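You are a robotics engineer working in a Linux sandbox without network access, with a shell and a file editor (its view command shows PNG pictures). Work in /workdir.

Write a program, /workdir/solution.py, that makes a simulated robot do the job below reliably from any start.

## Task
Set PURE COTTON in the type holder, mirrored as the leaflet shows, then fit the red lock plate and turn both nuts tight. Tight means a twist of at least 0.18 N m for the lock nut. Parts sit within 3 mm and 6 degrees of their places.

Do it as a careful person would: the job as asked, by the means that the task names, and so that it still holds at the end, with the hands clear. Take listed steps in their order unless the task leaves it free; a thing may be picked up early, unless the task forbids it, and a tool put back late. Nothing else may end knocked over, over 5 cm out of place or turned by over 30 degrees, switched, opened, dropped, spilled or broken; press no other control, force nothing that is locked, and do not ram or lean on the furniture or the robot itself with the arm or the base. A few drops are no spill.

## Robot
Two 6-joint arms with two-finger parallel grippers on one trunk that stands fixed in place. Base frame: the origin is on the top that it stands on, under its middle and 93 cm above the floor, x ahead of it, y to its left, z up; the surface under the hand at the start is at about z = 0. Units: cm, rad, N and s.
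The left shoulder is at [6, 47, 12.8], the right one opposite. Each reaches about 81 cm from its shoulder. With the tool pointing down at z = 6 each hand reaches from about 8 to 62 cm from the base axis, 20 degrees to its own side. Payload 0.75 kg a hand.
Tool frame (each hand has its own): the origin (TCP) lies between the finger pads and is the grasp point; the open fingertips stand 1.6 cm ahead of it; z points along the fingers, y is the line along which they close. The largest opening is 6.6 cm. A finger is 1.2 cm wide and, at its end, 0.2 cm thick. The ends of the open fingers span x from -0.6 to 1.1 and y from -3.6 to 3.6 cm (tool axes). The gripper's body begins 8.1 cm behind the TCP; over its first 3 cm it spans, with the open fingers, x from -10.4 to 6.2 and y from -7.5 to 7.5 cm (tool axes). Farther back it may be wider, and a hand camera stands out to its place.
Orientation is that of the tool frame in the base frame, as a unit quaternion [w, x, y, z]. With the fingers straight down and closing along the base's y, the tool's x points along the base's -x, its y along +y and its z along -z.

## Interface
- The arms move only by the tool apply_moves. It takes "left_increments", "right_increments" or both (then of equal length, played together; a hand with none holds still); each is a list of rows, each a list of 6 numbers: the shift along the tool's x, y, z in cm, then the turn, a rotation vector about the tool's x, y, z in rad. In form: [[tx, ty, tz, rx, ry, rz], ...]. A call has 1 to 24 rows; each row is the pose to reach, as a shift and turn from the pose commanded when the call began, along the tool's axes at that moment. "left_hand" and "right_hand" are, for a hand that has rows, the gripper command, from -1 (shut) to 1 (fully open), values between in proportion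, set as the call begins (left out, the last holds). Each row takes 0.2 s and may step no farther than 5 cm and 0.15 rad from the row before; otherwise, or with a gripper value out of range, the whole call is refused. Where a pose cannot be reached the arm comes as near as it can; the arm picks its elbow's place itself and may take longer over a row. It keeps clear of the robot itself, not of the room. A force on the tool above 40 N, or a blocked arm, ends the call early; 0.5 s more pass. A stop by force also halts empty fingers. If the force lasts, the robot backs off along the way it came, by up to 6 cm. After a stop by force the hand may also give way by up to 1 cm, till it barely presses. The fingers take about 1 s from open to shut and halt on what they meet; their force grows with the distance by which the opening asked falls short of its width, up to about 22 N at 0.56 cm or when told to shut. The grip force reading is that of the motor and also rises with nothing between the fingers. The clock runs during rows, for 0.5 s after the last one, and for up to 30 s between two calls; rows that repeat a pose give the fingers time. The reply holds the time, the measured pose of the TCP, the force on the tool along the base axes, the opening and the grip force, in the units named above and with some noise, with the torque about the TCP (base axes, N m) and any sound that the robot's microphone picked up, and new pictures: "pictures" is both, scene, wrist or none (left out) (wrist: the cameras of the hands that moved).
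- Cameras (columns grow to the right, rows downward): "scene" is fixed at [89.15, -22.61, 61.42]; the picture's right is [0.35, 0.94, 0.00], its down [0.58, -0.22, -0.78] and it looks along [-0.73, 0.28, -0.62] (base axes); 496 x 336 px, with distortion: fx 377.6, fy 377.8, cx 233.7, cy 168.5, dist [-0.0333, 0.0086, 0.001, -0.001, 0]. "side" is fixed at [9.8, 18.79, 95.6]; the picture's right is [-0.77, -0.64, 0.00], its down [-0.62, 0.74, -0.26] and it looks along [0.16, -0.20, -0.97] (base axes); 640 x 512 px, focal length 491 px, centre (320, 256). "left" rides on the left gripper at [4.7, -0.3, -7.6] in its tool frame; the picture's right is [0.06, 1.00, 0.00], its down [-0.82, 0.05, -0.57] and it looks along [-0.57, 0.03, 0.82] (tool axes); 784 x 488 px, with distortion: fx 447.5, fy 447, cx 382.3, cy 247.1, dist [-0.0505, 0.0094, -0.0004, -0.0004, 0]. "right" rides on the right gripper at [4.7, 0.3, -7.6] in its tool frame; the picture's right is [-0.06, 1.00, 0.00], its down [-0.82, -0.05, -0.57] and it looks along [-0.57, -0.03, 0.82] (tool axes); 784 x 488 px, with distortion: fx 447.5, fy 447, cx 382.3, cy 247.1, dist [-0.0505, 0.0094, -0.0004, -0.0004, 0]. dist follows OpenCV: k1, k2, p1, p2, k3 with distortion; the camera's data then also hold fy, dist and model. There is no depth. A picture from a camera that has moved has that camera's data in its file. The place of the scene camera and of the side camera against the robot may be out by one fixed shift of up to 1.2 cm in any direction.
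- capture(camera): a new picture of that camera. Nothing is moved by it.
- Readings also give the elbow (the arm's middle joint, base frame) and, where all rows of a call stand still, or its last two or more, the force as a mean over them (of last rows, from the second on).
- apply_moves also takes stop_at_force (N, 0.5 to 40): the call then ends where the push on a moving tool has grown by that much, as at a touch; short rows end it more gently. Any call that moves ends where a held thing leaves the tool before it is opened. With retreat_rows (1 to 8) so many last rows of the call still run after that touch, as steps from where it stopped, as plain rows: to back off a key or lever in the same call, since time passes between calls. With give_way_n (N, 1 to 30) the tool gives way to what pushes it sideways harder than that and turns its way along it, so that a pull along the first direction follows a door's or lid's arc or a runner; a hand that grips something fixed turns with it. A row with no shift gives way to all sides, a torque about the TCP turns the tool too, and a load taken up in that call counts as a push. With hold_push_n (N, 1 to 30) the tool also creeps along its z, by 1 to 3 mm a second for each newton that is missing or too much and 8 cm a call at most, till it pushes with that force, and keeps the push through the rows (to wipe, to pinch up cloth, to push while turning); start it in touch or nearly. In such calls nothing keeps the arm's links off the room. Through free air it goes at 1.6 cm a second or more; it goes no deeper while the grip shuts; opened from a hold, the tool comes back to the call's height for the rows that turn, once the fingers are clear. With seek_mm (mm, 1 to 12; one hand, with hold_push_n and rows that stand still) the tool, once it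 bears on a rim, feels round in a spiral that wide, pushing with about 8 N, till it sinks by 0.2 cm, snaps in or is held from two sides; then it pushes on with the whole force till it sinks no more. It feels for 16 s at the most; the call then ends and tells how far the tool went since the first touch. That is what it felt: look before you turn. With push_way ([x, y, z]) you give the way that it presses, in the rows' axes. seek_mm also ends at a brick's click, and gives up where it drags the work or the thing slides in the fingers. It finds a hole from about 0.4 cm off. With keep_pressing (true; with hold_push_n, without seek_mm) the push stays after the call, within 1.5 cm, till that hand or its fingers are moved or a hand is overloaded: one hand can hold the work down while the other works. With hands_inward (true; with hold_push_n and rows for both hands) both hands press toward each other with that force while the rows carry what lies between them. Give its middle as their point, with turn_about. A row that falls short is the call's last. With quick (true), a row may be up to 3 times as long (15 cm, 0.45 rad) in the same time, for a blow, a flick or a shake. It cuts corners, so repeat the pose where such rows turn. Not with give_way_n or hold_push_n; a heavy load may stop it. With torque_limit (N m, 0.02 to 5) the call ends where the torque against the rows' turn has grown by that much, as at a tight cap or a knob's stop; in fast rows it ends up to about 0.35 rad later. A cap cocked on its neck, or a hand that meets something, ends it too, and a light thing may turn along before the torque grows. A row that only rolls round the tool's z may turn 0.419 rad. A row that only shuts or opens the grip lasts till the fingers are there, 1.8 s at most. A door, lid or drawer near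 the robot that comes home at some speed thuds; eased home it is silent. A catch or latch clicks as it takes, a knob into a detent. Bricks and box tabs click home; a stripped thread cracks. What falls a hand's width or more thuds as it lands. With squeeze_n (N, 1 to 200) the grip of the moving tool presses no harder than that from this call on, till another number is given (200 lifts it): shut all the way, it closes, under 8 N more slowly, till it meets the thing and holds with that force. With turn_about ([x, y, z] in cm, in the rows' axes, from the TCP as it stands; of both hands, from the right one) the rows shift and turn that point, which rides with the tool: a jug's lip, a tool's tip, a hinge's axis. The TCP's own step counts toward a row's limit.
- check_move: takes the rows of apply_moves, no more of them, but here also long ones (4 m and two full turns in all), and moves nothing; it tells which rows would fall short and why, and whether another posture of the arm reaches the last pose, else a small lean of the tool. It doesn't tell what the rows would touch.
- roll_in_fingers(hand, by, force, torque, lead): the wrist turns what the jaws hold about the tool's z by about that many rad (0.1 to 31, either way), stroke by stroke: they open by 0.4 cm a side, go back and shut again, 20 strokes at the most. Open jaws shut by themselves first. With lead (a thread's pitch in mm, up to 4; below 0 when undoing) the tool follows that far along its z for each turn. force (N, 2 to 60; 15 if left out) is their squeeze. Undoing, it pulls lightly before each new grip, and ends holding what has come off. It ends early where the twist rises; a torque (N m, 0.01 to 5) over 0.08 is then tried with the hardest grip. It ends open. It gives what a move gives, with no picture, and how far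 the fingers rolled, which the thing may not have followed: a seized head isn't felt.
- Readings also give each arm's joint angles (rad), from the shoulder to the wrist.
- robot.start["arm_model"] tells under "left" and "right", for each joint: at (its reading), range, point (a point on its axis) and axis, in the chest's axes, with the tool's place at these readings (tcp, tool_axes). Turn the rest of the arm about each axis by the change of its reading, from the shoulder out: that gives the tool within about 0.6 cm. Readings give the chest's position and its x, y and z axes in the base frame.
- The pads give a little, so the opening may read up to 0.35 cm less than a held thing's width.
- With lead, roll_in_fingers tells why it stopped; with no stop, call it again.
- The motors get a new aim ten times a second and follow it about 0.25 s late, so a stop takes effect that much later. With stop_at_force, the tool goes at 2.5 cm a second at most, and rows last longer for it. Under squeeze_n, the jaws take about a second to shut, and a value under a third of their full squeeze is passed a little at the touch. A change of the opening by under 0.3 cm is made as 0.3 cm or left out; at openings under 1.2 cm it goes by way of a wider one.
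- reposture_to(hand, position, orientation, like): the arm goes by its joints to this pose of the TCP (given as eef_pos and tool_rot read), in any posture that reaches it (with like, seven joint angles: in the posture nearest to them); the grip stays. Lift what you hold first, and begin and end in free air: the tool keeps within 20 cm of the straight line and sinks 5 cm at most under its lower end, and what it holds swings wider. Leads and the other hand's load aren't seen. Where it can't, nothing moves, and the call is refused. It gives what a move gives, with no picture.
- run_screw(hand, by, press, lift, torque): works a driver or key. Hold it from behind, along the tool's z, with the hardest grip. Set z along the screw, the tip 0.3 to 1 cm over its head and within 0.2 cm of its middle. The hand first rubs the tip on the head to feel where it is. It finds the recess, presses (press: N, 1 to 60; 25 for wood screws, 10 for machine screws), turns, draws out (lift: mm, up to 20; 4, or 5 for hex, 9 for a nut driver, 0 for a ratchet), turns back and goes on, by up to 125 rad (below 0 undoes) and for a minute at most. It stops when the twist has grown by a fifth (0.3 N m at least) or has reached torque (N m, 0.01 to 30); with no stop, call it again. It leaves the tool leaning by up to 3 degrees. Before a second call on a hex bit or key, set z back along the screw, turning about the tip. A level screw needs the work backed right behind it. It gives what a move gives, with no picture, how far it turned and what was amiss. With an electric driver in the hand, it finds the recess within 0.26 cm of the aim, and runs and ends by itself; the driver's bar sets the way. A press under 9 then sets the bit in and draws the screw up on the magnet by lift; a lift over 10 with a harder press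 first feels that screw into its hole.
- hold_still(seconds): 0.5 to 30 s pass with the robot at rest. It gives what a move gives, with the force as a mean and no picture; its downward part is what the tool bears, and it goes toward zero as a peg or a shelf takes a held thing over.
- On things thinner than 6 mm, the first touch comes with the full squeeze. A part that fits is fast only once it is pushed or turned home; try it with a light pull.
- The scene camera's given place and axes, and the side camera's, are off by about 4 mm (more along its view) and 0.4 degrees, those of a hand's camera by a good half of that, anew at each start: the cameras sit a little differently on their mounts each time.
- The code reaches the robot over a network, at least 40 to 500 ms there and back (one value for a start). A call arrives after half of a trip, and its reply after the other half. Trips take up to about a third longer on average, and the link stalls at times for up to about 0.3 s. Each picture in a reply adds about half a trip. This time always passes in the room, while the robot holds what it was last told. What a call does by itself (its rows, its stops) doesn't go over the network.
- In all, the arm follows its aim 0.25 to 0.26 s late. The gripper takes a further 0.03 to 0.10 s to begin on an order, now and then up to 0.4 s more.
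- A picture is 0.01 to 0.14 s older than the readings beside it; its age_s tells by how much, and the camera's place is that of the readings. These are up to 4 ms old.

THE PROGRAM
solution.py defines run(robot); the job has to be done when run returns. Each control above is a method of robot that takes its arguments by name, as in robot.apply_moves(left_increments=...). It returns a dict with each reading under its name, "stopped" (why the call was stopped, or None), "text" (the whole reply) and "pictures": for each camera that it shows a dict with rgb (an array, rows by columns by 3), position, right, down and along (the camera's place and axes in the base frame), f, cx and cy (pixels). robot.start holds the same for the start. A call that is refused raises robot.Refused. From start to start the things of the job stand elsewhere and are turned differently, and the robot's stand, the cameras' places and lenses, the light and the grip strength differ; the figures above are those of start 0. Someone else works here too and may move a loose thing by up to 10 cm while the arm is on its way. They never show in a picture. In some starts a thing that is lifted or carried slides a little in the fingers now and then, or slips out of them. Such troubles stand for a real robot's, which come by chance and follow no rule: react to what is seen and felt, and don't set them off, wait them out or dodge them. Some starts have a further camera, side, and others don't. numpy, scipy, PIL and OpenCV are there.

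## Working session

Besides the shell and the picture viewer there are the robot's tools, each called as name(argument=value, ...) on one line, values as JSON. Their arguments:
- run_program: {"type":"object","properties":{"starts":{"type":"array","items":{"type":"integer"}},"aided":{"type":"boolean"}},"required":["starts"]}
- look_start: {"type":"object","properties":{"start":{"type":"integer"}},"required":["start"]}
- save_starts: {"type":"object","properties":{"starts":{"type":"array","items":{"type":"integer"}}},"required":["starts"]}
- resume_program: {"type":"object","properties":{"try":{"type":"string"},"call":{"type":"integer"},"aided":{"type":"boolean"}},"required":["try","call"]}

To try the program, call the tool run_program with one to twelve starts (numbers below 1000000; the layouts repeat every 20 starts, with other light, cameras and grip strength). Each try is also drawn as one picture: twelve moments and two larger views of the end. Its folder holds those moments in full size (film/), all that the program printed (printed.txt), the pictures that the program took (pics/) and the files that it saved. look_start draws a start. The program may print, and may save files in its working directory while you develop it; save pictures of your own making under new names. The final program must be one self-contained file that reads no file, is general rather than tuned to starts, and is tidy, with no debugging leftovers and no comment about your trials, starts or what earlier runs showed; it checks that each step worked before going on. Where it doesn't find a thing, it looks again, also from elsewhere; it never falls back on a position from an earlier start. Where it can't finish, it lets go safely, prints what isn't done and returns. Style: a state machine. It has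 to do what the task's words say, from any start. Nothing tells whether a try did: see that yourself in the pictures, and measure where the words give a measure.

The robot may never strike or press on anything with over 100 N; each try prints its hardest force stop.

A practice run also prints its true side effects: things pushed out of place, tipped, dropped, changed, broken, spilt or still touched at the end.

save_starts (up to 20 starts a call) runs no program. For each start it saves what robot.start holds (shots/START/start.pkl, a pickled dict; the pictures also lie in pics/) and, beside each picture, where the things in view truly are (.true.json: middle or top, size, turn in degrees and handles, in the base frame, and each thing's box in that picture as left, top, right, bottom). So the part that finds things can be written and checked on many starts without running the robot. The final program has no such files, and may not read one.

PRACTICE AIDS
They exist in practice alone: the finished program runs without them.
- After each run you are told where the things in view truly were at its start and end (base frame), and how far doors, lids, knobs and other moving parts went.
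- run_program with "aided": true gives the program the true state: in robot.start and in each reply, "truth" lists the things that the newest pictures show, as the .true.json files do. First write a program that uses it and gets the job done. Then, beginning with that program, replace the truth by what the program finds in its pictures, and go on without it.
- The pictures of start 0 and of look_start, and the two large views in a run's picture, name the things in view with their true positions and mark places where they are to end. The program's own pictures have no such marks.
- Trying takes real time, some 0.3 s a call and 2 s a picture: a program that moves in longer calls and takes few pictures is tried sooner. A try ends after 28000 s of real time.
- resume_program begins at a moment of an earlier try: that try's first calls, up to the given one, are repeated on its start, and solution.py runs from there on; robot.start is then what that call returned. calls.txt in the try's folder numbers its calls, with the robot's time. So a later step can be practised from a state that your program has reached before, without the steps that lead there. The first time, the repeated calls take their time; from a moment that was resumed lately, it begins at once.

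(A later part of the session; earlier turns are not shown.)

```bash
cd /workdir && cat src/f_bench.py src/g_plan.py
```

```text
# ---------------------------------------------------------------- what lies where

class Place:
    """Where a part belongs, in the holder's frame, and the places that have to be filled before it.

    The part begins to be guided `entry` above its `spot` and is let go `depth` above it. `play` is how it
    may sit there, `tolerance` how far off it may be seen to be (shift and turn).
    """

    def __init__(self, kind, spot, after, entry, depth, play, tolerance):
        self.kind, self.spot, self.after, self.entry, self.depth = kind, spot, list(after), entry, depth
        self.play, self.tolerance = np.array(play), np.array(tolerance)
        self.filled = self.tight = False


def list_places():
    types = []
    for names, side in ROWS:
        x, row = WALL_X, []
        for kind in map(TYPES.get, names):
            row.append(Place(kind, shift(x + kind.size[0] / 2, side * ROW_Y, FLOOR), row, RAIL - FLOOR, 0.05,
                             (0.06, 0.04, 0.02, 0.003, 0.003, 0.025), (0.3, 0.2, 0.3, 0.1, 0.1, 0.1)))
            x += kind.size[0]
        types += row
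    plate = Place(PLATE, shift(STUD_X - PLATE_HOLE_X, 0, FLOOR), types, STUD_TOP - FLOOR, 1.2,
                  (0.04, 0.04, 0.02, 0.003, 0.003, 0.01), (0.3, 0.3, 0.25, 0.06, 0.08, 0.08))
    top = FLOOR + PLATE.size[2]
    nuts = [Place(NUT, shift(STUD_X, side * STUD_Y, top), [plate], STUD_TOP - top, 0.7,
                  (0.04, 0.04, 0.3, 0.01, 0.01, 0), (0.3, 0.3, 1., 0.15, 0.15, 7)) for side in (1, -1)]
    return types + [plate] + nuts


class Terrain:
    """Heights of everything on the table, for keeping the hand clear of it."""
    CELL, LOW, COUNT = 0.25, np.array([-20., -70.]), np.array([440, 560])

    def __init__(self, mat, solids):
        spots = np.stack(np.meshgrid(*(low + self.CELL * np.arange(count) for low, count in zip(self.LOW, self.COUNT)), [0.]), -1)[:, :, 0]
        x, y, _ = np.moveaxis(apply(inv(mat), spots), -1, 0)
        far, left, right = x - MAT_SIZE[0] / 2, y - MAT_SIZE[1] / 2, -y - MAT_SIZE[1] / 2
        self.height = np.float32(np.maximum.reduce([
            MAT_TOP * (beyond_mat(mat, spots) < 0),
            np.clip(2 * (far - 3.6), 0, 40),                    # the leaflet
            10.5 * (left > 2.2) * (far > -11),                  # the stack of paper
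            3.6 * (right > 4.8), 6.6 * (right > 6.4),           # the tools beside the mat
            6 * (norm(spots) < 5), 99 * (norm(spots) < 2.5)]))  # the robot's trunk
        for points in solids:
            mask = np.zeros(self.height.shape, np.uint8)
            cv2.fillConvexPoly(mask, cv2.convexHull(np.int32(np.round((points[:, :2] - self.LOW) / self.CELL * 16))), 1, cv2.LINE_8, 4)
            np.maximum(self.height, mask * np.float32(points[:, 2].max()), out=self.height)
        self._widened = {}

    def over(self, points, margin):
        """How high points are over the highest thing within a margin of them."""
        if margin not in self._widened:
            size = 2 * int(margin / self.CELL) + 1
            self._widened[margin] = cv2.dilate(self.height, cv2.getStructuringElement(cv2.MORPH_ELLIPSE, (size, size)))
        at = np.clip(np.round((points[..., :2] - self.LOW) / self.CELL), 0, self.COUNT - 1).astype(int)
        return points[..., 2] - self._widened[margin][at[..., 1], at[..., 0]]

    def hand_fits(self, tools, gaps, fingers=FINGER_POINTS):
        """Whether the hand has room at these poses, to work between things."""
        fingers = np.vstack([points for gap in gaps for points in on_fingers(fingers, gap)])
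        return (self.over(carry(tools, BODY_POINTS), 1).min(-1) > 0.8) & (self.over(carry(tools, fingers), 0.25).min(-1) > 0.1)

    def headroom(self, tools, gap, load=None):
        """How high the hand and its load pass over things."""
        points = np.vstack([BODY_POINTS, *on_fingers(FINGER_POINTS, gap)] + ([load.hull] if load else []))
        return self.over(carry(tools, points), 1.5).min(-1)


class Bench:
    """The mat, the holder with its places, and the loose parts."""

    def __init__(self, mat, calibration):
        self.mat, self.calibration = mat, calibration
        self.places, self.parts, self.foreign = list_places(), [], []
        self.holder_known = False

    @property
    def holder(self):
        return self.calibration.holder()

    def set_parts(self, holder=None):
        holder = self.holder if holder is None else holder
        return [Part(place.kind, holder @ place.spot) for place in self.places if place.filled]

    def open_places(self):
        return [place for place in self.places if not place.filled and all(other.filled for other in place.after)]

    def unfill(self, place, part):
        """Count a place's part, and those that come after it, as loose parts that lie on the holder."""
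        for other in self.places:
            if other.filled and place in other.after and other.kind is not NUT:
                other.filled = False
                self.add(Part(other.kind, self.holder @ other.spot))
        place.filled = False
        self.add(part)

    def on_holder(self, part):
        return box_distance(apply(inv(self.holder), part.centre)[:2], -HOLDER_SIZE / 2, HOLDER_SIZE / 2) < 0.6

    def outward(self, point):
        """The direction in which a point lies from the mat, or from its middle if it is well on it."""
        own = apply(inv(self.mat), point)[:2]
        beyond = own - np.clip(own, 2 - MAT_SIZE / 2, MAT_SIZE / 2 - 2)
        return self.mat[:3, :2] @ unit(beyond if beyond.any() else own)

    def add(self, part):
        """Take in a part in the stead of whatever was thought to lie there; any good picture overrules it."""
        part.distance = np.inf
        part.sure &= part.kind.fitting > 0 or tilt_of(part.pose) > 0.2 or beyond_mat(self.mat, part.centre) > 0
        self.parts = [other for other in self.parts if norm(other.centre - part.centre) > 1.3] + [part]

    def doubt(self, part):
        part.kind, part.sure = PLATE if part.kind is PLATE else BLOCK, False

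    def forget(self):
        """Let new pictures overrule all that is known of the loose parts."""
        self.parts, self.foreign = [part for part in self.parts if part.sure], []
        for part in self.parts:
            part.distance = np.inf

    def terrain(self, without=None):
        solids = [part.hull for part in self.parts + self.foreign + self.set_parts() if part is not without]
        if self.holder_known:
            studs = [((STUD_X - 0.4, y - 0.4, 0), (STUD_X + 0.4, y + 0.4, STUD_TOP)) for y in (STUD_Y, -STUD_Y)]
            solids += [apply(self.holder, corners(*box)) for box in HOLDER.boxes + studs]
        return Terrain(self.mat, solids)

    def observe(self, view):
        """Bring the list of loose parts up to date with a picture."""
        known = self.set_parts()
        seen = find_parts(view, self.mat, known)
        free = uncovered(view, known) & view.clear
        for part in seen:
            if self.on_holder(part):
                self.doubt(part)

        def same(old, new):
            apart = norm(view.project(old.centre) - view.project(new.centre)) / view.scale(old.centre)
            return (old.kind is PLATE) == (new.kind is PLATE) and apart < (5 if old.kind is PLATE else 1.7)

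        seen = [new for new in seen if new.sure or not any(same(old, new) for old in self.foreign)]
        for old in list(self.parts):
            matches = [new for new in seen if same(old, new)]
            if any(new.sure > old.sure or (new.sure == old.sure and new.distance < old.distance + 2) for new in matches):
                self.parts.remove(old)
            elif matches:
                seen = [new for new in seen if new not in matches]
            elif view.sees(view.project(old.hull)).all():
                shadow = view.shadow(old.hull)
                if free[shadow].all() and (view.brass | view.red)[shadow].mean() < 0.15:
                    self.parts.remove(old)
        self.parts += seen

    def confirm(self, view, expected):
        """The part that was expected, with its pose as a close picture has it; None if it isn't there."""
        part = min(self.parts, key=lambda part: norm(part.centre - expected.centre), default=None)
        if part is None or part.kind is not expected.kind or not part.sure or norm(part.centre - expected.centre) > 2:
            return None
        up = abs(part.pose[2, :3])
        spread = np.r_[0.4 - 0.27 * up, 0.01 + 0.1 * up * (part.kind is not NUT) + 0.05 * (up.max() < 0.99)]
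        cover = [Body(HOLDER, self.holder)] + [Body(other.kind.shape, other.pose) for other in self.parts + self.set_parts() if other is not part]
        body = searched(view, part, spread, 24, cover)
        if body.score < 0.45:
            self.doubt(part)
            return None
        part.pose = body.pose
        return part


# ---------------------------------------------------------------- choosing grips and viewpoints

DOWN = np.diag([-1., 1, -1])
ATTITUDES = np.array([rot(Z * yaw) @ DOWN @ rot(Y * pitch) @ rot(X * lean)
                      for yaw, pitch, lean in grid(range(0, 360, 15), range(-24, 49, 12), range(-30, 31, 15)) * DEG])
APPROACH = shift(0, 0, -5)

# `tool` is the hand's pose in the part's frame before it shuts, `hold` the part's in the hand's afterward.
Grip = collections.namedtuple('Grip', 'arm part tool hold opening fitting cost')
# `spot` is where the part is let go: in the holder's frame if it goes to a `place`, else in the base frame.
Plan = collections.namedtuple('Plan', 'grip place spot cost')


def viewpoints(arm, terrain, targets, distance):
    """Tool poses in which the camera has one of the targets in free sight, and its lines of sight."""
    mount = arm.mount()
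    ray = mount[:3, :3] @ unit(np.array([0, -0.37 if arm.load else -0.14, 1]))
    tools = pose(ATTITUDES, np.reshape(targets, (-1, 1, 3)) - ATTITUDES @ (mount[:3, 3] + ray * distance)).reshape(-1, 4, 4)
    tools = tools[arm.can_reach(tools)]
    sight = carry(tools, mount[:3, 3] + np.outer(np.linspace(0, distance - 5, 8), ray))
    tools = tools[(terrain.headroom(tools, arm.FULL_GAP, arm.load) > 2.5) & (terrain.over(sight, 0).min(-1) > 0)]
    return tools, tools[:, :3, :3] @ ray


def grips_of(bench, arms, part):
    """All ways to take hold of a part that are in reach and leave the hand room."""
    terrain, kind, grips = bench.terrain(without=part), part.kind, []
    depth = kind.depth if part.upright else max(kind.depth, 0.3 * (kind is not PLATE))
    for (k, axis), sign in itertools.product(enumerate(kind.closings), (1, -1)):
        y = part.pose[:3, :3] @ axis * sign
        if abs(y[2]) > 0.5:
            continue
        down, width = unit(y * y[2] - Z), np.ptp(kind.hull @ axis)
        pitch, skew = (grid(range(-40, 41, 10), [0] if kind in (NUT, PLATE) else [0, -20, 20]) * DEG).T
        z = Rotation.from_rotvec(np.outer(pitch, y)).apply(down)
        tips = part.centre + np.outer(depth - 0.53 * abs(np.sin(pitch)), down)
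        square = pose(np.stack([np.cross(y, z), y + 0 * z, z], -1), tips) @ shift(*-TIP)
        tools = pose(Rotation.from_rotvec(np.outer(skew, down)).as_matrix() @ square[:, :3, :3], tips) @ shift(*-TIP)
        costs = 3 * abs(pitch) + 4 * pitch ** 2 + 15 * abs(skew)
        for arm in arms:
            left = arm.can_reach(tools) & arm.can_reach(tools @ APPROACH, 0.3)
            for room, dearer in ((2., 0), (1.1, 3)):
                opening = min(width + room, arm.FULL_GAP)
                fits = left & terrain.hand_fits(tools, (width + 0.5, opening)) & terrain.hand_fits(tools @ shift(0, 0, -2), [opening])
                grips += [Grip(arm, part, inv(part.pose) @ tools[n], inv(square[n]) @ part.pose, opening,
                               part.upright and k < kind.fitting and not skew[n], costs[n] + dearer + 0.5 * arm.effort(tools[n]))
                          for n in np.flatnonzero(fits)]
                left &= ~fits & (skew == 0)
    return grips


def plan_fit(bench, grips, place):
    """The cheapest of these grips with which the part goes straight to its place."""
    plans = []
    for arm in {grip.arm for grip in grips if grip.fitting}:
        options = [(grip, place.spot @ turn) for grip in grips if grip.fitting and grip.arm is arm for turn in place.kind.turns]
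        tools = bench.holder @ np.array([spot for _, spot in options]) @ inv(np.array([grip.hold for grip, _ in options]))
        good = arm.can_reach(tools, 1.5) & arm.can_reach(shift(0, 0, 6) @ tools, 0.2)
        good &= bench.terrain().hand_fits(tools, [3], FINGER_POINTS[FINGER_POINTS[:, 2] < -1])
        costs = np.array([grip.cost for grip, _ in options]) + 0.3 * arm.effort(tools) + 3 * (~arm.can_reach(tools, 3))
        plans += [Plan(options[n][0], place, options[n][1], costs[n]) for n in np.flatnonzero(good)]
    return min(plans, key=lambda plan: plan.cost, default=None)


def ways_to_rest(part):
    """Attitudes for putting a part down: (as it is let go, as it comes to rest, cost).

    A part that is let go within 20 degrees of standing on a side falls onto that side.
    """
    R = part.pose[:3, :3]
    sides = [side for side in np.vstack([np.eye(3), -np.eye(3)]) if side[2] == 0]
    if part.kind is NUT:
        sides = [unit(R[2] * (1, 1, 0))]
    ups = [(Z, 0)] if R[2, 2] > -0.5 else []
    if R[2, 2] < 0.5:
        ups += [(side, 20) for side in sides if (R @ side)[2] > 0.5 or R[2, 2] <= -0.5]
    for up, cost in ups:
        turn = rotvec(turn_between(R @ up, Z))
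        for short in (0, 10 * DEG, 20 * DEG):
            if not short or short < norm(turn) - 20 * DEG:
                yield rot(turn - short * unit(turn)) @ R, rot(turn) @ R, cost + 8 * short


def can_go_on(bench, arms, part):
    """Whether a part that lay so could be set, or if it lies on its side, be stood up."""
    grips = grips_of(bench, arms, part)
    if part.upright:
        return all(plan_fit(bench, grips, place) for place in [p for p in bench.places if p.kind is part.kind and not p.filled][:1])
    return tilt_of(part.pose) < 0.2 or any(grip.tool[2, 2] < -0.55 for grip in grips)


def plan_put(bench, arms, grips, anyhow=False):
    """A grip and a free spot on the mat where the part lies better for what comes next, or just `anyhow`."""
    if not grips:
        return None
    part = grips[0].part
    terrain, kind = bench.terrain(without=part), part.kind
    radius = norm(kind.size[:2]) / 2
    spots = apply(bench.mat, grid(np.arange(-16, 16.1, 1.5), np.arange(-22.5, 23, 1.5), [MAT_TOP]))
    spots = spots[(terrain.over(spots, radius + 1.6) > -0.1) & (beyond_mat(bench.mat, spots) < -radius - 0.8)]
    nearness = 0.15 * norm(spots[:, :2] - (27, 0)) + 0.05 * norm(spots - part.centre)
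    spots, nearness = spots[np.argsort(nearness)[:70]], np.sort(nearness)[:70]
    yaws = turns(2, np.arange(0, 360, 20) * DEG)
    options = [(grip.cost + cost, grip, let_go, rest) for grip in grips for let_go, rest, cost in ways_to_rest(part)
               if (let_go @ grip.hold[:3, :3].T)[2, 2] < -np.cos(46 * DEG)]
    checks = 0
    for cost, grip, let_go, rest in sorted(options, key=lambda option: option[0])[:60]:
        def lying(R):
            lowest = ((kind.hull - kind.middle) @ R.T)[:, 2].min()
            return (pose(yaws @ R, spots[:, None] - Z * lowest) @ shift(*-kind.middle)).reshape(-1, 4, 4)

        tools = lying(let_go) @ inv(grip.hold)
        good = grip.arm.can_reach(tools, 2) & grip.arm.can_reach(shift(0, 0, 6) @ tools)
        good[good] = terrain.hand_fits(tools[good], (2.5, grip.opening))
        costs = np.repeat(nearness, len(yaws)) + 0.3 * grip.arm.effort(tools) + np.where(good, 0, np.inf)
        for _ in range(6):
            n = costs.argmin()
            if np.isinf(costs[n]) or checks > 60:
                break
            checks += 1
            there, part.pose = part.pose, lying(rest)[n]
            better = can_go_on(bench, arms, part) or anyhow and checks > 12
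            part.pose = there
            if better:
                return Plan(grip, None, lying(let_go)[n], cost + costs[n])
            costs[n % len(yaws)::len(yaws)] += 5
            costs[n - n % len(yaws):][:len(yaws)] += 1
```

```bash
cd /workdir && cat src/h_skills.py dev/hooks.py
```

```text
# ---------------------------------------------------------------- skills

class HolderLost(Trouble):
    """The holder is not where it was."""


Match = collections.namedtuple('Match', 'score holder info model')


class Skills:
    """Moving and looking with one arm at a time, while the other stays parked."""

    def __init__(self, robot):
        self.link, self.calibration = Link(robot), Calibration()
        self.arms = [Arm(side, self.link, self.calibration) for side in ('right', 'left')]
        self.bench = None

    def park(self, arm):
        side = np.sign(arm.kinematics.shoulder[1])
        self.travel(pose(rot(Z * side * -20 * DEG) @ DOWN, (27, 41 * side, 22)), arm=arm)

    def use(self, arm):
        if arm is not self.arm:
            self.park(self.arm)
            self.arm = arm

    def travel(self, target, opening=None, drop=0., arm=None):
        """Go to a pose over whatever is in the way, raising the shoulder as far as that takes.

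        With `drop` the way ends by coming down so far, which settles the shoulder against its friction.
        """
        arm = arm or self.arm
        terrain = self.bench.terrain()
        end = arm.joints_for(target)
        above = shift(0, 0, drop) @ target
        way = np.linspace(arm.joints, arm.joints_for(above) if arm.can_reach(above, 0.1) else end - (0, drop / 50, 0, 0, 0, 0), 30)
        raises = np.outer(np.arange(0, 0.6, 0.05), (0, -1, 0, 0, 0, 0))
        room = terrain.headroom(arm.kinematics.forward(way + raises[:, None] + arm.offsets), max(arm.gap, opening or 0), arm.load)
        needed = np.minimum(2.3, np.maximum(room[0, 0] + np.arange(30), 0) - 0.05)
        needed = np.minimum(needed, np.maximum(room[0, -1] + np.arange(30)[::-1], 0) - 0.05)
        up = raises[np.minimum((room - needed).min(1), 0).argmax()]
        stations = [way[0] + up, way[-1] + up] if up.any() else []
        arm.follow(stations + [way[-1]] + [(way[-1] + end) / 2, end] * (drop > 0), opening=opening)

    def look_at(self, point, distance, bearing, slant, arms=None, earlier=()):
        """A picture of a point, taken as nearly as can be from that bearing and slant, unlike earlier ones."""
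        wanted = rot(Z * bearing) @ rot(Y * slant) @ -Z
        terrain, options = self.bench.terrain(), []
        for arm, farther in itertools.product(arms or [self.arm], (0, 6)):
            tools, rays = viewpoints(arm, terrain, point, distance + farther)
            costs = 14 * angle_between(rays, wanted) + arm.effort(tools) + 3 * angle_between(tools[:, :3, 2], -Z)
            costs += 0.5 * farther + 6 * (arm is not self.arm) + 30 * (angle_between(rays, -Z) > 58 * DEG)
            for view in earlier:
                costs += 40 * np.maximum(45 * DEG - angle_between(rays, point - view.pose[:3, 3]), 0)
            options += [(costs.min(), arm, tools[costs.argmin()])] if len(tools) else []
        if not options:
            raise Trouble('no viewpoint is in reach')
        _, arm, tool = min(options, key=lambda option: option[0])
        self.use(arm)
        self.travel(tool, opening=None if arm.load else arm.FULL_GAP)
        return arm.look()

    def bearing_of(self, point):
        """The direction from the working arm's shoulder to a point."""
        return np.arctan2(*(point - self.arm.kinematics.shoulder)[1::-1])

    def match_holder(self, view, cover=(), by_ends=False):
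        """Fit the edges of the holder and of what is set in it. Returns its pose as the picture has it.

        With `by_ends` the score is no better than that of the holder's crosswise edges.
        """
        calibration, expected = self.calibration, self.calibration.holder()

        def model(mean):
            return inv(calibration.holder(mean)) @ view.camera_model(mean)

        def bodies():
            return [Body(HOLDER, expected)] + [Body(p.kind.shape, expected @ p.spot, p.play) for p in self.bench.places if p.filled]

        doubt = calibration.doubt(model)
        spread = np.sqrt(np.diag(doubt))
        reach = int(np.clip(2.5 * np.hypot(spread[:2].max() * view.scale(expected[:3, 3]), spread[3:5].max() * view.focal[0]), 9, 66))
        rolls = np.arange(-int(70 * spread[5]), int(70 * spread[5]) + 1) * 2 * DEG
        best = Match(0, expected, None, model)
        for start in [view.pose] + camera_guesses(view, bodies(), reach, rolls, 3, cover):
            moved = bodies()
            camera, info = fit(view, moved, (10, 7, 5, 3, 2, 2), cover, 3 * doubt, start)
            score = sum(body.score * body.count for body in moved) / max(sum(body.count for body in moved), 60)
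            holder = view.pose @ inv(camera) @ expected
            if by_ends:
                ends = Body(HOLDER_ENDS, holder)
                fit(view, [ends], (2,), list(cover) + [Body(part.kind.shape, part.pose) for part in self.bench.set_parts(holder)])
                score = min(score, ends.score + 0.1)
            if score > best.score:
                best = Match(score, holder, info, model)
        return best

    def learn(self, view, match):
        """Let the calibration take in a picture of the holder, if it shows that well."""
        return match.score > 0.62 and self.calibration.update(match.model, inv(match.holder) @ view.pose, match.info, Calibration.PLAY)

    def see_holder(self, view, cover=()):
        """The holder's pose as this picture has it, which cancels the arm's errors near here."""
        self.calibration.loosen_holder(0.2)
        match = self.match_holder(view, cover)
        if match.score < 0.5:
            raise HolderLost('the holder is not where it was')
        self.calibration.put_holder(match.holder, 0.05)
        return match.holder

    def see_load(self, view):
        """Find how the part sits between the fingers, where it may have slid or swung."""
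        arm, load = self.arm, self.arm.load
        closing = abs(load.pose[1, :3])
        spread = np.r_[0.3 - 0.22 * closing, 0.02 + 0.1 * closing]
        best = None
        for swing, x, z in sorted(grid((0, -0.2, 0.2, -0.45, 0.45), (0, -0.35, 0.35), (0, -0.35, 0.4)), key=norm):
            start = pose(rot(Y * swing), TIP + (x, 0, z)) @ shift(*-TIP) @ load.pose
            body = Body(load.kind.shape, inv(arm.mount()) @ start, spread, held=True)
            fit(view, [body], (12, 7, 4, 2, 2))
            if best is None or body.score > best.score + 0.03:
                best = body
            if best.score > 0.7:
                break
        if best.score > 0.4:
            load.pose = arm.mount() @ best.pose
        return best

    def see_place(self, view, holder, place):
        """The fit of the part in a place, and how far it is off in the holder's axes (shift and turn)."""
        cover = [Body(HOLDER, holder)] + [Body(p.kind.shape, holder @ p.spot) for p in self.bench.places if p.filled and p is not place]
        spread = np.maximum(3 * place.play, (0.3, 0.15, 0.2, 0.05, 0.05, 0.001))
        body = None
        for x, z in ((0, 0), (0, 0.55), (0.35, 0)):
            other = fitted(view, place.kind, holder @ shift(x, 0, z) @ place.spot, spread, (8, 5, 3, 2), cover)
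            if body is None or other.score > body.score + (0.02 if place.kind is NUT else 0.15):
                body = other
        seen = inv(holder) @ body.pose
        return body, np.r_[seen[:3, 3] - place.spot[:3, 3], rotvec(seen[:3, :3] @ place.spot[:3, :3].T)]

    def sight(self):
        """Look at the held part and the holder together; returns the holder's pose."""
        view = self.arm.look()
        load = self.see_load(view)
        if load.score <= 0.4:
            raise Trouble(f'the {self.arm.load.kind.name} cannot be made out between the fingers')
        return self.see_holder(view, [load])

    def steer(self, target, within, rounds=4, step=0.6):
        """Bring the tool to a pose by small steps; returns by how much it is still off, along the base's axes."""
        arm = self.arm
        for _ in range(rounds):
            miss = arm.tool[:3, 3] - target[:3, 3]
            if norm(miss[:2]) < within and miss[2] < 0.15 and norm(rotvec(arm.tool[:3, :3].T @ target[:3, :3])) < 0.2 * within + 0.004:
                break
            arm.nudge(target, step)
        return arm.tool[:3, 3] - target[:3, 3]

    def let_go(self, opening, back):
        """Open the fingers and draw the hand back."""
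        self.arm.load = None
        self.arm.grip(opening)
        self.arm.lift(back)

    def over_nut(self, arm, foot):
        """The tool's poses, from the first to the last of the longest stroke that it can make round a nut."""
        terrain, rolls = self.bench.terrain(), np.linspace(-2.6, 2.6, 27)
        outward = unit((foot - arm.kinematics.shoulder) * (1, 1, 0))
        for lean in np.arange(0, 10, 3) * DEG:
            tool = pose(rot(np.cross(outward, Z) * lean) @ DOWN, foot) @ shift(0, 0, -TIP[2])
            tools = tool @ pose(turns(2, rolls - arm.joints_for(tool)[5]))
            good = arm.can_reach(tools) & (terrain.over(carry(tools, BODY_POINTS), 1).min(-1) > 0.8)
            stroke = max((list(run) for free, run in itertools.groupby(range(len(rolls)), good.__getitem__) if free), key=len, default=[])
            if len(stroke) > 8:
                return lean - 0.004 * len(stroke), tools[stroke]
        return np.inf, None




# ===== dev hooks =====
import pickle, time, traceback
np.set_printoptions(precision=2, suppress=True, linewidth=200)
LOG = {'views': [], 'job': None, 'truth': None, 'state': ''}
def tw(T): return pose_to_twist(T) * [1, 1, 1, 57.3, 57.3, 57.3]
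def now(): return LOG['job'].link.reading.get('time', 0)
def hook(cls, name, after=None, before=None):
    f = getattr(cls, name) if cls else globals()[name]
    def g(*a, **k):
        if before: before(*a, **k)
        r = f(*a, **k)
        if after: after(r, *a, **k)
        return r
    g.__name__ = name
    if cls: setattr(cls, name, g)
    else: globals()[name] = g
def desc(p): return f"{p.kind.name if p.sure else '?' + p.kind.name}@{p.centre}y{yaw_of(p.pose) / DEG:.0f}t{tilt_of(p.pose) / DEG:.0f}"
def _look(v, arm):
    j = LOG['job']; v.index = len(LOG['views'])
    LOG['views'].append(dict(jpg=cv2.imencode('.webp', v.rgb, [cv2.IMWRITE_WEBP_QUALITY, 97])[1], K=v.K, pose=v.pose, clear=np.packbits(v.clear), side=arm.side, gap=arm.gap, tool=arm.tool, mount=arm.mount(),
        q=arm.kinematics.inverse(arm.read_pose())[0], read=arm.read_pose(), state=LOG['state'], time=now(), load=arm.load and (arm.load.kind.name, arm.load.pose.copy()), mat=j.bench.mat, holder=j.bench.holder,
        cal=(j.calibration.mean.copy(), j.calibration.covariance.copy()), truth=LOG['truth'], places=[(p.kind.name, p.spot.copy(), p.filled) for p in j.bench.places], parts=[(p.kind.name, p.pose.copy(), p.sure) for p in j.bench.parts]))
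    print(f'   look #{v.index} {arm.side} t={now():.0f}')
hook(Arm, 'look', _look)
def _match(r, s, view, cover=(), by_ends=False):
    H = r.holder; LOG['views'][view.index]['seen_holder'] = H
    t = next((t for t in LOG['truth'] or [] if 'holder' in t['name']), None)
    print(f'      holder {r.score:.2f} off {tw(inv(s.calibration.holder()) @ H)} at {H[:2, 3]} {yaw_of(H) / DEG:.1f}', f"true {t['centre'][:2]} {t['yaw']}" if t else '')
hook(Skills, 'match_holder', _match)
def _place(r, s, view, holder, place): print(f'      place {place.kind.name} {r[0].score:.2f} n{r[0].count} off {r[1] * [1, 1, 1, 57.3, 57.3, 57.3]}')
hook(Skills, 'see_place', _place)
def _nudge(r, a, target, *x, **k):
    H = LOG['job'].bench.holder[:3, :3]
    print(f'         nudge miss {H.T @ (a.tool[:3, 3] - target[:3, 3])} rot {H.T @ rotvec(a.tool[:3, :3] @ target[:3, :3].T) / DEG} lag {H.T @ (a.read_pose()[:3, 3] - a.command[:3, 3])} F {H.T @ a.read("contact_force")} gap {a.gap} t={now():.0f}')
hook(Arm, 'nudge', _nudge)
hook(Arm, 'roll', lambda r, a, by, *x, **k: print(f'         roll {by:.2f} -> {r} q5 {a.joints[5]:.2f} twist {a.twist:.2f} gap {a.gap} z {a.tool[2, 3]:.2f} t={now():.0f}'))
hook(Arm, 'grip', lambda r, a, o, *x, **k: o == 0 and print(f'         shut gap {a.gap} gf {a.read("grip_force")}'))
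hook(Bench, 'confirm', lambda r, b, v, e: print('      confirm', r and desc(r)))
hook(None, 'searched', lambda r, v, p, *a: print(f'      searched {r.score:.2f} n{r.count} moved {tw(inv(p.pose) @ r.pose)}'))
LOG['moves'] = []
def _play(r, a, poses, opening=None, **k):
    LOG['moves'].append(dict(side=a.side, state=LOG['state'], t=now(), rows=a.kinematics.inverse(np.array(poses))[0], cmd=a.joints, q=a.kinematics.inverse(a.read_pose())[0], raw=a.read('joint angles') if f'{a.side}_joint angles' in a.link.reading else None, F=a.read('contact_force'), load=bool(a.load), stopped=r))
hook(Arm, 'play', _play)
def _capture(f):
    def g(**k):
        r = f(**k); LOG['truth'] = r.get('truth'); return r
    return g
class Spy:
    def __init__(s, r): s.r = r; s.capture = _capture(r.capture)
    def __getattr__(s, n): return getattr(s.r, n)
def _load(b, s, view):
    LOG['views'][view.index]['seen_load'] = s.arm.load.pose.copy()
    print(f'      load {b.score:.2f} n{b.count} vs plan {tw(inv(s.plan.grip.hold) @ s.arm.mount() @ b.pose)} gap {s.arm.gap}')
hook(Skills, 'see_load', _load)
def _call(r, s, name, **k):
    extra = [l for l in r['text'].split('\n') if not l.startswith(('left_', 'right_', 'chest', 'time', 'taken')) and 'joints allow' not in l]
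    if extra: print('      reply:', extra)
hook(Link, 'call', _call)
hook(None, 'fit_outlines', lambda r, kind, o: print(f'      outlines {kind.name} miss {r[1]:.3f} size {r[0].kind.size} {desc(r[0])} whole {[int(x.whole.sum()) for x in o]}'))
hook(None, 'identify', lambda r, *a: print('      identify', r and desc(r)))
def _state(name):
    def before(s):
        LOG['state'] = name
        if name != 'choose': print(f'{name} t={now():.0f} cpu={time.process_time() - LOG["cpu"]:.0f} {s.arm.side}')
        if name in ('approach',): p = s.plan; print(f'   {p.grip.arm.side} {desc(p.grip.part)} -> {"place" if p.place else "aside " + str(p.spot[:3, 3]) + " tilt %.0f" % (tilt_of(p.spot) / DEG)} tooltilt {angle_between((p.grip.part.pose @ p.grip.tool)[:3, 2], -Z) / DEG:.0f} open {p.grip.opening:.1f} cost {p.cost:.1f}')
        if name == 'inspect': print('  ', desc(s.doubtful))
    def after(r, s):
        if name == 'survey' and s.unseen is None: print('   mat', s.bench.mat[:2, 3], yaw_of(s.bench.mat) / DEG, 'parts', len(s.bench.parts)); [print('     ', desc(p)) for p in s.bench.parts]
    hook(Job, name, after, before)
for n in ('find_holder', 'calibrate', 'survey', 'choose', 'inspect', 'approach', 'pick', 'put_aside', 'set_part', 'release', 'check_holder', 'reach_nut', 'run_nut_down', 'tighten_nut', 'recover', 'finish', 'choose_for_load', 'begin_survey'):
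    if hasattr(Job, n): _state(n)
def run(robot):
    LOG['cpu'] = time.process_time()
    LOG['job'] = job = Job(Spy(robot))
    try: job.run()
    except Exception: traceback.print_exc(file=__import__('sys').stdout)
    finally: pickle.dump(LOG['views'], open('views.pkl', 'wb')); pickle.dump(LOG['moves'], open('moves.pkl', 'wb'))
```

```bash
cd /workdir && cat src/i_job.py
```

```text
# ---------------------------------------------------------------- the state machine

class Job(Skills):
    """Each state does one step and returns the next state."""
    NUT_OPENING, TIGHT = 4.8, 0.21

    def __init__(self, robot):
        super().__init__(robot)
        self.tries = collections.Counter()
        self.plan = self.doubtful = self.unseen = self.nut = self.stroke = None
        self.survey_views, self.checked = [], False

    def run(self):
        state = self.prepare
        while state:
            try:
                state = state()
            except (Trouble, self.link.robot.Refused) as trouble:
                print(f'{state.__name__}: {trouble}')
                self.bench.holder_known &= not isinstance(trouble, HolderLost)
                state = self.recover if self.may('recover', 30) else None
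        self.finish()

    def may(self, what, limit):
        self.tries[what] += 1
        return self.tries[what] <= limit

    # Getting to know the bench

    def prepare(self):
        """Find the hand cameras' mounts and the mat, and get one arm out of the way."""
        pictures = self.link.robot.start['pictures']
        for arm in self.arms:
            arm.calibrate_mount(pictures[arm.side])
        mat = find_mat([View(picture) for picture in pictures.values()])
        self.bench = Bench(shift(35, 0, 0) if mat is None else mat, self.calibration)
        self.park(self.arms[1])
        return self.find_holder

    def find_holder(self):
        """Look for the holder from above, and tell its two ends apart."""
        if not self.may('find holder', 10):
            return None
        bench, calibration = self.bench, self.calibration
        for n, (x, y) in enumerate([(-4, -1), (3, 0), (-7, -9), (-7, 9), (7, -9), (7, 9)], self.tries['find holder'] - 1):
            target = apply(bench.mat, (x, y, MAT_TOP))
            bearing = self.bearing_of(target) - n % 3 * 0.7
            rough = find_holder(self.look_at(target, 33, bearing, 15 * DEG), bench.mat)
            if rough is not None:
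                view = self.look_at(rough[:3, 3], 28, bearing + wrap(yaw_of(rough) + np.pi / 2 * n - bearing, np.pi), 25 * DEG)
                rough = find_holder(view, bench.mat)
            if rough is not None:
                cover = [self.see_load(view)] if self.arm.load else []
                matches = []
                for turn in (0, np.pi):
                    calibration.put_holder(rough @ pose(rot(Z * turn)), 1.2)
                    matches.append(self.match_holder(view, cover, by_ends=True))
                worse, best = sorted(matches, key=lambda match: match.score)
                calibration.put_holder(best.holder, 3)
                if best.score > worse.score + 0.1 and self.learn(view, best):
                    bench.holder_known = True
                    return self.choose
        return self.find_holder

    def calibrate(self):
        """Learn the working arm's errors from pictures of the holder from several sides."""
        centre, good = self.bench.holder[:3, 3] + Z, 0
        for bearing, slant, distance in ((0, 40, 21), (70, 30, 22), (130, 40, 19), (-60, 45, 19), (-125, 28, 22), (30, 20, 25), (180, 35, 22)):
            view = self.look_at(centre, distance, self.bearing_of(centre) + bearing * DEG, slant * DEG)
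            good += self.learn(view, self.match_holder(view, by_ends=True))
            if good == 5:
                break
        if good < 4:
            raise HolderLost('the holder was not seen often enough')
        self.arm.calibrated = True
        return self.choose

    def begin_survey(self):
        """Mark the ground on which parts are to be looked for, more of it each time."""
        if not self.may('survey', 8):
            return None
        bench = self.bench
        spots = apply(bench.mat, grid(np.arange(-27.5, 19, 2), np.arange(-26, 35, 2), [2.5]))
        near = beyond_mat(bench.mat, spots) < 3.3 + 3 * (self.tries['survey'] - 1)
        self.unseen, self.survey_views = spots[near & (Terrain(bench.mat, []).over(spots, 0.5) > 0)], []
        bench.forget()
        return self.choose

    def survey(self):
        """Take pictures with the working arm of as much of the unseen ground as it can see well."""
        arm, bench = self.arm, self.bench
        rounds = self.tries['survey']
        targets = apply(bench.mat, grid(np.linspace(-15, 15, 5), np.linspace(-21, 21, 6), [2.5])) + (rounds - 1) % 3
        tools, rays = viewpoints(arm, bench.terrain(), targets, 28 - 3 * ((rounds - 1) % 2))
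        tools = tools[angle_between(rays, -Z) < 28 * DEG]
        shows = arm.would_show(tools, self.unseen)
        last = all(other.surveyed == rounds or other is arm for other in self.arms)
        while True:
            best = (shows.sum(1) / (6 + arm.effort(tools))).argmax()
            if shows[best].sum() < (1 if last else 14):
                break
            self.travel(tools[best], opening=arm.FULL_GAP)
            self.survey_views.append(arm.look())
            self.unseen, shows = self.unseen[~shows[best]], shows[:, ~shows[best]]
        arm.surveyed = rounds
        if not last:
            self.use(next(other for other in self.arms if other is not arm))
            return self.choose
        mat = find_mat(self.survey_views)
        bench.mat = bench.mat if mat is None else mat
        for view in self.survey_views:
            bench.observe(view)
        self.unseen, self.survey_views = None, []
        return self.choose

    def inspect(self):
        """Look from several sides at something that does not lie as parts usually do."""
        bench, vague = self.bench, self.doubtful
        point, outward, outlines, views, part = vague.centre, bench.outward(vague.centre), [], [], None
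        others = bench.set_parts() + [other for other in bench.parts if other.sure and other is not vague]
        for turn in (0, 110, -110, 180):
            bearing = np.arctan2(-outward[1], -outward[0]) + turn * DEG
            views.append(self.look_at(point, 17, bearing, 45 * DEG, self.arms, views))
            outline = outline_at(views[-1], point, views[-1].red if vague.kind is PLATE else views[-1].brass, others)
            outlines += [outline] if outline else []
            if len(outlines) > 1:
                part = identify(vague.kind, outlines, outward)
                point = meeting_point(outlines)
                if part and part.kind.fitting:
                    break
            if len(views) - len(outlines) > 1:
                break
        bench.parts.remove(vague)
        if part:
            bench.add(part)
        elif outlines:
            bench.foreign.append(vague)
        return self.choose

    # Deciding

    def choose(self):
        """Decide what has to be done next."""
        bench, places = self.bench, self.bench.open_places()
        if not self.may('step', 200):
            return None
        if not bench.holder_known:
            return self.find_holder
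        if self.arm.load:
            return self.choose_for_load
        if not self.arm.calibrated:
            return self.calibrate
        if self.unseen is not None:
            return self.survey
        if not self.tries['survey']:
            return self.begin_survey
        self.nut = next((place for place in bench.places if place.kind is NUT and place.filled and not place.tight), None)
        if not self.checked and (self.nut or not places or places[0].kind is PLATE):
            return self.check_holder
        if self.nut:
            return self.reach_nut
        return self.choose_part if places else None

    def choose_part(self):
        """Plan for a part that is needed now; failing that, find out more or make room."""
        bench, places = self.bench, self.bench.open_places()
        strays = [part for part in bench.parts if bench.on_holder(part)]
        known = [part for part in strays or bench.parts if part.sure]
        wanted = [part for part in known if strays or any(part.kind is place.kind for place in places)]
        blocks = [part for part in known if not part.kind.fitting and places[0].kind in TYPES.values()]
        self.plan = self.plan_for(wanted) or self.plan_for(blocks)
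        if self.plan:
            return self.approach
        unsure = [part for part in strays or bench.parts if not part.sure and (strays or (part.kind is PLATE) == (places[0].kind is PLATE))]
        if unsure and not wanted:
            self.doubtful = min(unsure, key=lambda part: beyond_mat(bench.mat, part.centre))
            return self.inspect
        for part in wanted + blocks:
            for other in sorted(bench.parts, key=lambda other: norm(other.centre - part.centre))[1:]:
                if norm(other.centre - part.centre) < 4 + other.kind.size.max():
                    self.doubtful, self.plan = other, self.plan_for([other] * other.sure, [])
                    if self.plan or not other.sure:
                        return self.approach if other.sure else self.inspect
        return self.begin_survey

    def plan_for(self, parts, places=None, arms=None):
        """The best plan that takes one of these parts to an open place, or else brings it nearer to that."""
        bench = self.bench
        places = bench.open_places() if places is None else places
        grips = [[grip._replace(cost=grip.cost + 4 * (grip.arm is not self.arm)) for grip in grips_of(bench, arms or self.arms, part)]
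                 for part in parts]
        plans = [plan_fit(bench, some, place) for part, some in zip(parts, grips) for place in places if place.kind is part.kind]
        if not any(plans):
            plans = [plan_put(bench, self.arms, some) for some in grips]
        return min(filter(None, plans), key=lambda plan: plan.cost, default=None)

    def choose_for_load(self):
        """After a hitch, try the same place once more, and else put the part down."""
        bench, plan = self.bench, self.plan
        grips = [plan.grip._replace(hold=self.arm.load.pose)]
        again = plan.place in bench.open_places() and self.may((plan.place, self.tries['pick']), 2)
        self.plan = (again and plan_fit(bench, grips, plan.place)) or plan_put(bench, self.arms, grips, anyhow=True)
        if not self.plan:
            self.plan = plan
            return None
        return self.set_part if self.plan.place else self.put_aside

    # Moving a part

    def approach(self):
        """Hover over the part, look at it from close by and plan again with what is seen."""
        bench, grip = self.bench, self.plan.grip
        self.use(grip.arm)
        hover = grip.part.pose @ grip.tool @ APPROACH
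        self.travel(hover, self.arm.FULL_GAP, drop=2)
        view = self.arm.look()
        bench.observe(view)
        part = bench.confirm(view, grip.part)
        plan = part and self.plan_for([part], [self.plan.place] if self.plan.place else [], [self.arm])
        if not plan:
            return self.choose
        self.plan = plan
        change = pose_to_twist(inv(hover) @ part.pose @ plan.grip.tool @ APPROACH)
        return self.pick if norm(change[:3]) < 1.6 and norm(change[3:]) < 25 * DEG or not self.may(('approach', self.tries['step']), 2) else self.approach

    def pick(self):
        """Go down round the part, take hold, check the opening and lift."""
        arm, grip = self.arm, self.plan.grip
        part, tool = grip.part, grip.part.pose @ grip.tool
        self.tries['pick'] += 1
        if norm(rotvec(arm.tool[:3, :3].T @ tool[:3, :3])) > 25 * DEG:
            self.travel(tool @ APPROACH, drop=2)
        arm.nudge(tool @ shift(0, 0, -2.8), 1., opening=grip.opening)
        self.steer(tool @ shift(0, 0, -2.1), 0.15, 2)
        miss = self.steer(tool, 0.15, 3)
        if norm(miss) < 0.5:
            arm.grip(0, rows=4)
        if norm(miss) >= 0.5 or not -0.4 < arm.gap - np.ptp(part.kind.hull @ grip.hold[1, :3]) < 0.25:
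            self.bench.doubt(part)
            raise Trouble(f'the {part.kind.name} was not gripped')
        self.bench.parts.remove(part)
        arm.load = Part(part.kind, grip.hold.copy())
        arm.lift(Z * 4)
        return self.set_part if self.plan.place else self.put_aside

    def put_aside(self):
        """Put the part down on the mat, and see how it has come to rest."""
        arm, bench, plan = self.arm, self.bench, self.plan
        tool = plan.spot @ inv(plan.grip.hold)
        self.travel(shift(0, 0, 3.5) @ tool, drop=2)
        self.see_load(arm.look())
        tool[2, 3] += MAT_TOP + 0.03 - apply(tool, arm.load.hull)[:, 2].min()
        self.steer(shift(0, 0, 0.7) @ tool, 0.4, 2)
        self.steer(tool, 0.4, 2)
        part = levelled(arm.carried, 40 * DEG)
        part.pose[2, 3] += MAT_TOP - part.hull[:, 2].min()
        self.let_go(min(plan.grip.opening + 0.6, arm.FULL_GAP), tool[:3, :3] @ APPROACH[:3, 3])
        bench.add(part)
        bench.observe(arm.look())
        return self.choose

    def set_part(self):
        """Bring the part over its place, and lower it between the rails or onto the studs."""
        arm, place, spot = self.arm, self.plan.place, self.plan.spot
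        holder = self.bench.holder
        aside = 0.5 * (place.kind not in (PLATE, NUT))

        def goal(x, z):
            tool = holder @ shift(x, 0, z) @ spot @ inv(arm.load.pose)
            if not arm.can_reach(tool, 0.1):
                raise Trouble(f'the place of the {place.kind.name} is out of reach')
            return tool

        def offset():
            return (inv(holder) @ arm.carried.pose)[:3, 3] - spot[:3, 3]

        self.travel(goal(aside, place.entry + 3), drop=2)
        holder = self.sight()
        self.steer(goal(aside, place.entry + 1), 0.15, 2)
        holder = self.sight()
        self.steer(goal(aside, place.entry + 0.3), 0.04, 4)
        for _ in range(4):
            arm.nudge(goal(aside, max(place.entry - 0.45, offset()[2] - 0.75)), 0.4)
            if offset()[2] < place.entry - 0.25:
                break
        else:
            raise Trouble(f'the {place.kind.name} does not go in')
        if aside:
            self.steer(goal(-0.05, 0.3), 0.08, 3)
        self.steer(goal(-0.05 * bool(aside), place.depth), 0.2, 2)
        holder = self.sight()
        if offset()[2] > place.entry - 0.3:
            raise Trouble(f'the {place.kind.name} has not gone in')
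        return self.release

    def release(self):
        """Let the part go in its place, and see that it sits there."""
        place = self.plan.place
        self.let_go(self.arm.gap + (0.5 if place.kind is PLATE else 1.6), Z * 4.5)
        place.filled, place.spot, self.checked = True, self.plan.spot, place.kind is NUT
        self.arm.grip(self.arm.FULL_GAP)
        view = self.arm.look()
        self.verify(view, self.see_holder(view), place)
        return self.choose

    def verify(self, view, holder, place):
        """See that a part sits in its place. If two pictures deny it, it and those after it are loose again."""
        for again in (False, True):
            if again:
                point = apply(holder @ place.spot, place.kind.middle)
                view = self.look_at(point, 16, yaw_of(holder) - np.sign(place.spot[1, 3]) * np.pi / 2, 35 * DEG, earlier=[view])
                holder = self.see_holder(view)
            body, off = self.see_place(view, holder, place)
            if body.score > 0.45 and (abs(off) < place.tolerance).all():
                return
        print(f'the {place.kind.name} does not sit in its place')
        self.bench.unfill(place, Part(place.kind, body.pose, body.score > 0.6))

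    def check_holder(self):
        """Look over everything that has been set, before the plate goes on and at the end."""
        bench = self.bench
        views = []
        for x in (-3, 3):
            point = apply(bench.holder, (x, 0, 3))
            views.append(self.look_at(point, 21, self.bearing_of(point), 10 * DEG))
            holder = self.see_holder(views[-1])
            for place in bench.places:
                if place.filled and (place.spot[0, 3] < 0) == (x < 0) and views[-1].sees(views[-1].project(apply(holder @ place.spot, place.kind.hull))).mean() > 0.8:
                    self.verify(views[-1], holder, place)
        self.checked = True
        return self.choose

    # Turning a nut

    def reach_nut(self):
        """Bring the open fingers down beside the nut, with the wrist wound back."""
        foot = (self.bench.holder @ self.nut.spot)[:3, 3] + Z * 0.5
        cost, tools, arm = min(((*self.over_nut(arm, foot), arm) for arm in self.arms), key=lambda o: o[0] + 0.01 * (o[2] is not self.arm))
        if tools is None:
            raise Trouble('the nut is out of reach')
        self.use(arm)
        self.stroke = arm.joints_for(tools[[0, -1]])[:, 5]
        self.travel(tools[0] @ shift(0, 0, -3.5), self.NUT_OPENING, drop=2)
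        self.centre_on_nut(0.2)
        return self.run_nut_down

    def centre_on_nut(self, within):
        """Bring the open fingers round the nut. Returns how high that is over its seat."""
        arm = self.arm
        view = arm.look()
        body, off = self.see_place(view, self.see_holder(view), self.nut)
        if body.score < 0.45 or norm(off[:2]) > 0.4:
            self.checked = False
            raise Trouble('the nut is not on its stud')
        self.steer(pose(arm.tool[:3, :3], body.pose[:3, 3] + Z * 0.3) @ shift(-0.1, 0, -TIP[2]), within, 3)
        return off[2]

    def grip_nut(self, roll):
        """Wind the open hand to a roll, centre it on the nut and shut."""
        arm = self.arm
        arm.roll(roll - arm.joints[5], 0.4)
        self.centre_on_nut(0.09)
        arm.grip(0, rows=4)
        if not 2.05 < arm.gap < 2.65:
            raise Trouble('the nut was not gripped')

    def run_nut_down(self):
        """One long stroke, which ends early where the nut meets the plate."""
        arm = self.arm
        if not self.may(('stroke', self.nut), 30):
            return None
        self.grip_nut(self.stroke[0])
        stopped = arm.roll(self.stroke[1] - self.stroke[0], 0.27, sink=0.08, torque_limit=0.08)
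        arm.grip(self.NUT_OPENING)
        return self.tighten_nut if stopped else self.run_nut_down

    def tighten_nut(self):
        """Short strokes with new grips, till the nut withstands the twist that is asked for."""
        arm, twists = self.arm, []
        roll = np.clip(arm.joints[5] - 0.4, self.stroke[0], self.stroke[1] - 0.9)
        for n in range(6):
            self.grip_nut(roll + 0.15 * (n % 3))
            before = arm.twist
            arm.roll(0.41, 0.41)
            twists.append(arm.twist)
            arm.grip(self.NUT_OPENING)
            if max(twists) < 0.1:
                return self.run_nut_down
            if sum(twist > self.TIGHT for twist in twists) >= 2:
                break
        self.nut.tight, self.checked = max(twists) > self.TIGHT, False
        if not self.nut.tight:
            return self.tighten_nut if self.may(('tighten', self.nut), 3) else None
        arm.lift(Z * 5)
        return self.choose

    # Hitches and the end

    def recover(self):
        """Get the hand free. A part that has left the fingers is looked for again."""
        arm = self.arm
        lost = arm.load
        arm.load = None
        arm.grip(None)
        if lost and arm.gap > 1.2:
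            arm.load = lost
        else:
            arm.grip(min(max(arm.gap, 2.2) + 1.5, arm.FULL_GAP))
        if self.bench.terrain().headroom(arm.tool, arm.gap, arm.load) < 3:
            arm.lift(Z * 4.5)
        return self.begin_survey if lost and not arm.load else self.choose

    def finish(self):
        """Put down what is still held, take the hands away and tell what is not done."""
        for step in (self.put_down, lambda: self.park(self.arm)):
            try:
                step()
            except (Trouble, self.link.robot.Refused) as trouble:
                print(f'finish: {trouble}')
        undone = [f'the {p.kind.name} is not ' + ('tight' if p.filled else 'in its place')
                  for p in self.bench.places if not p.filled or p.kind is NUT and not p.tight]
        print('Not done: ' + '; '.join(undone) + '.' if undone else 'The type is set, the plate is fitted and both nuts are tight.')

    def put_down(self):
        arm = self.arm
        if arm.load:
            self.plan = plan_put(self.bench, self.arms, [self.plan.grip], anyhow=True)
            if self.plan:
                self.put_aside()
        elif self.bench.terrain().headroom(arm.tool, arm.gap) < 2:
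            self.let_go(max(arm.gap, self.NUT_OPENING), Z * 5)


def run(robot):
    Job(robot).run()
```

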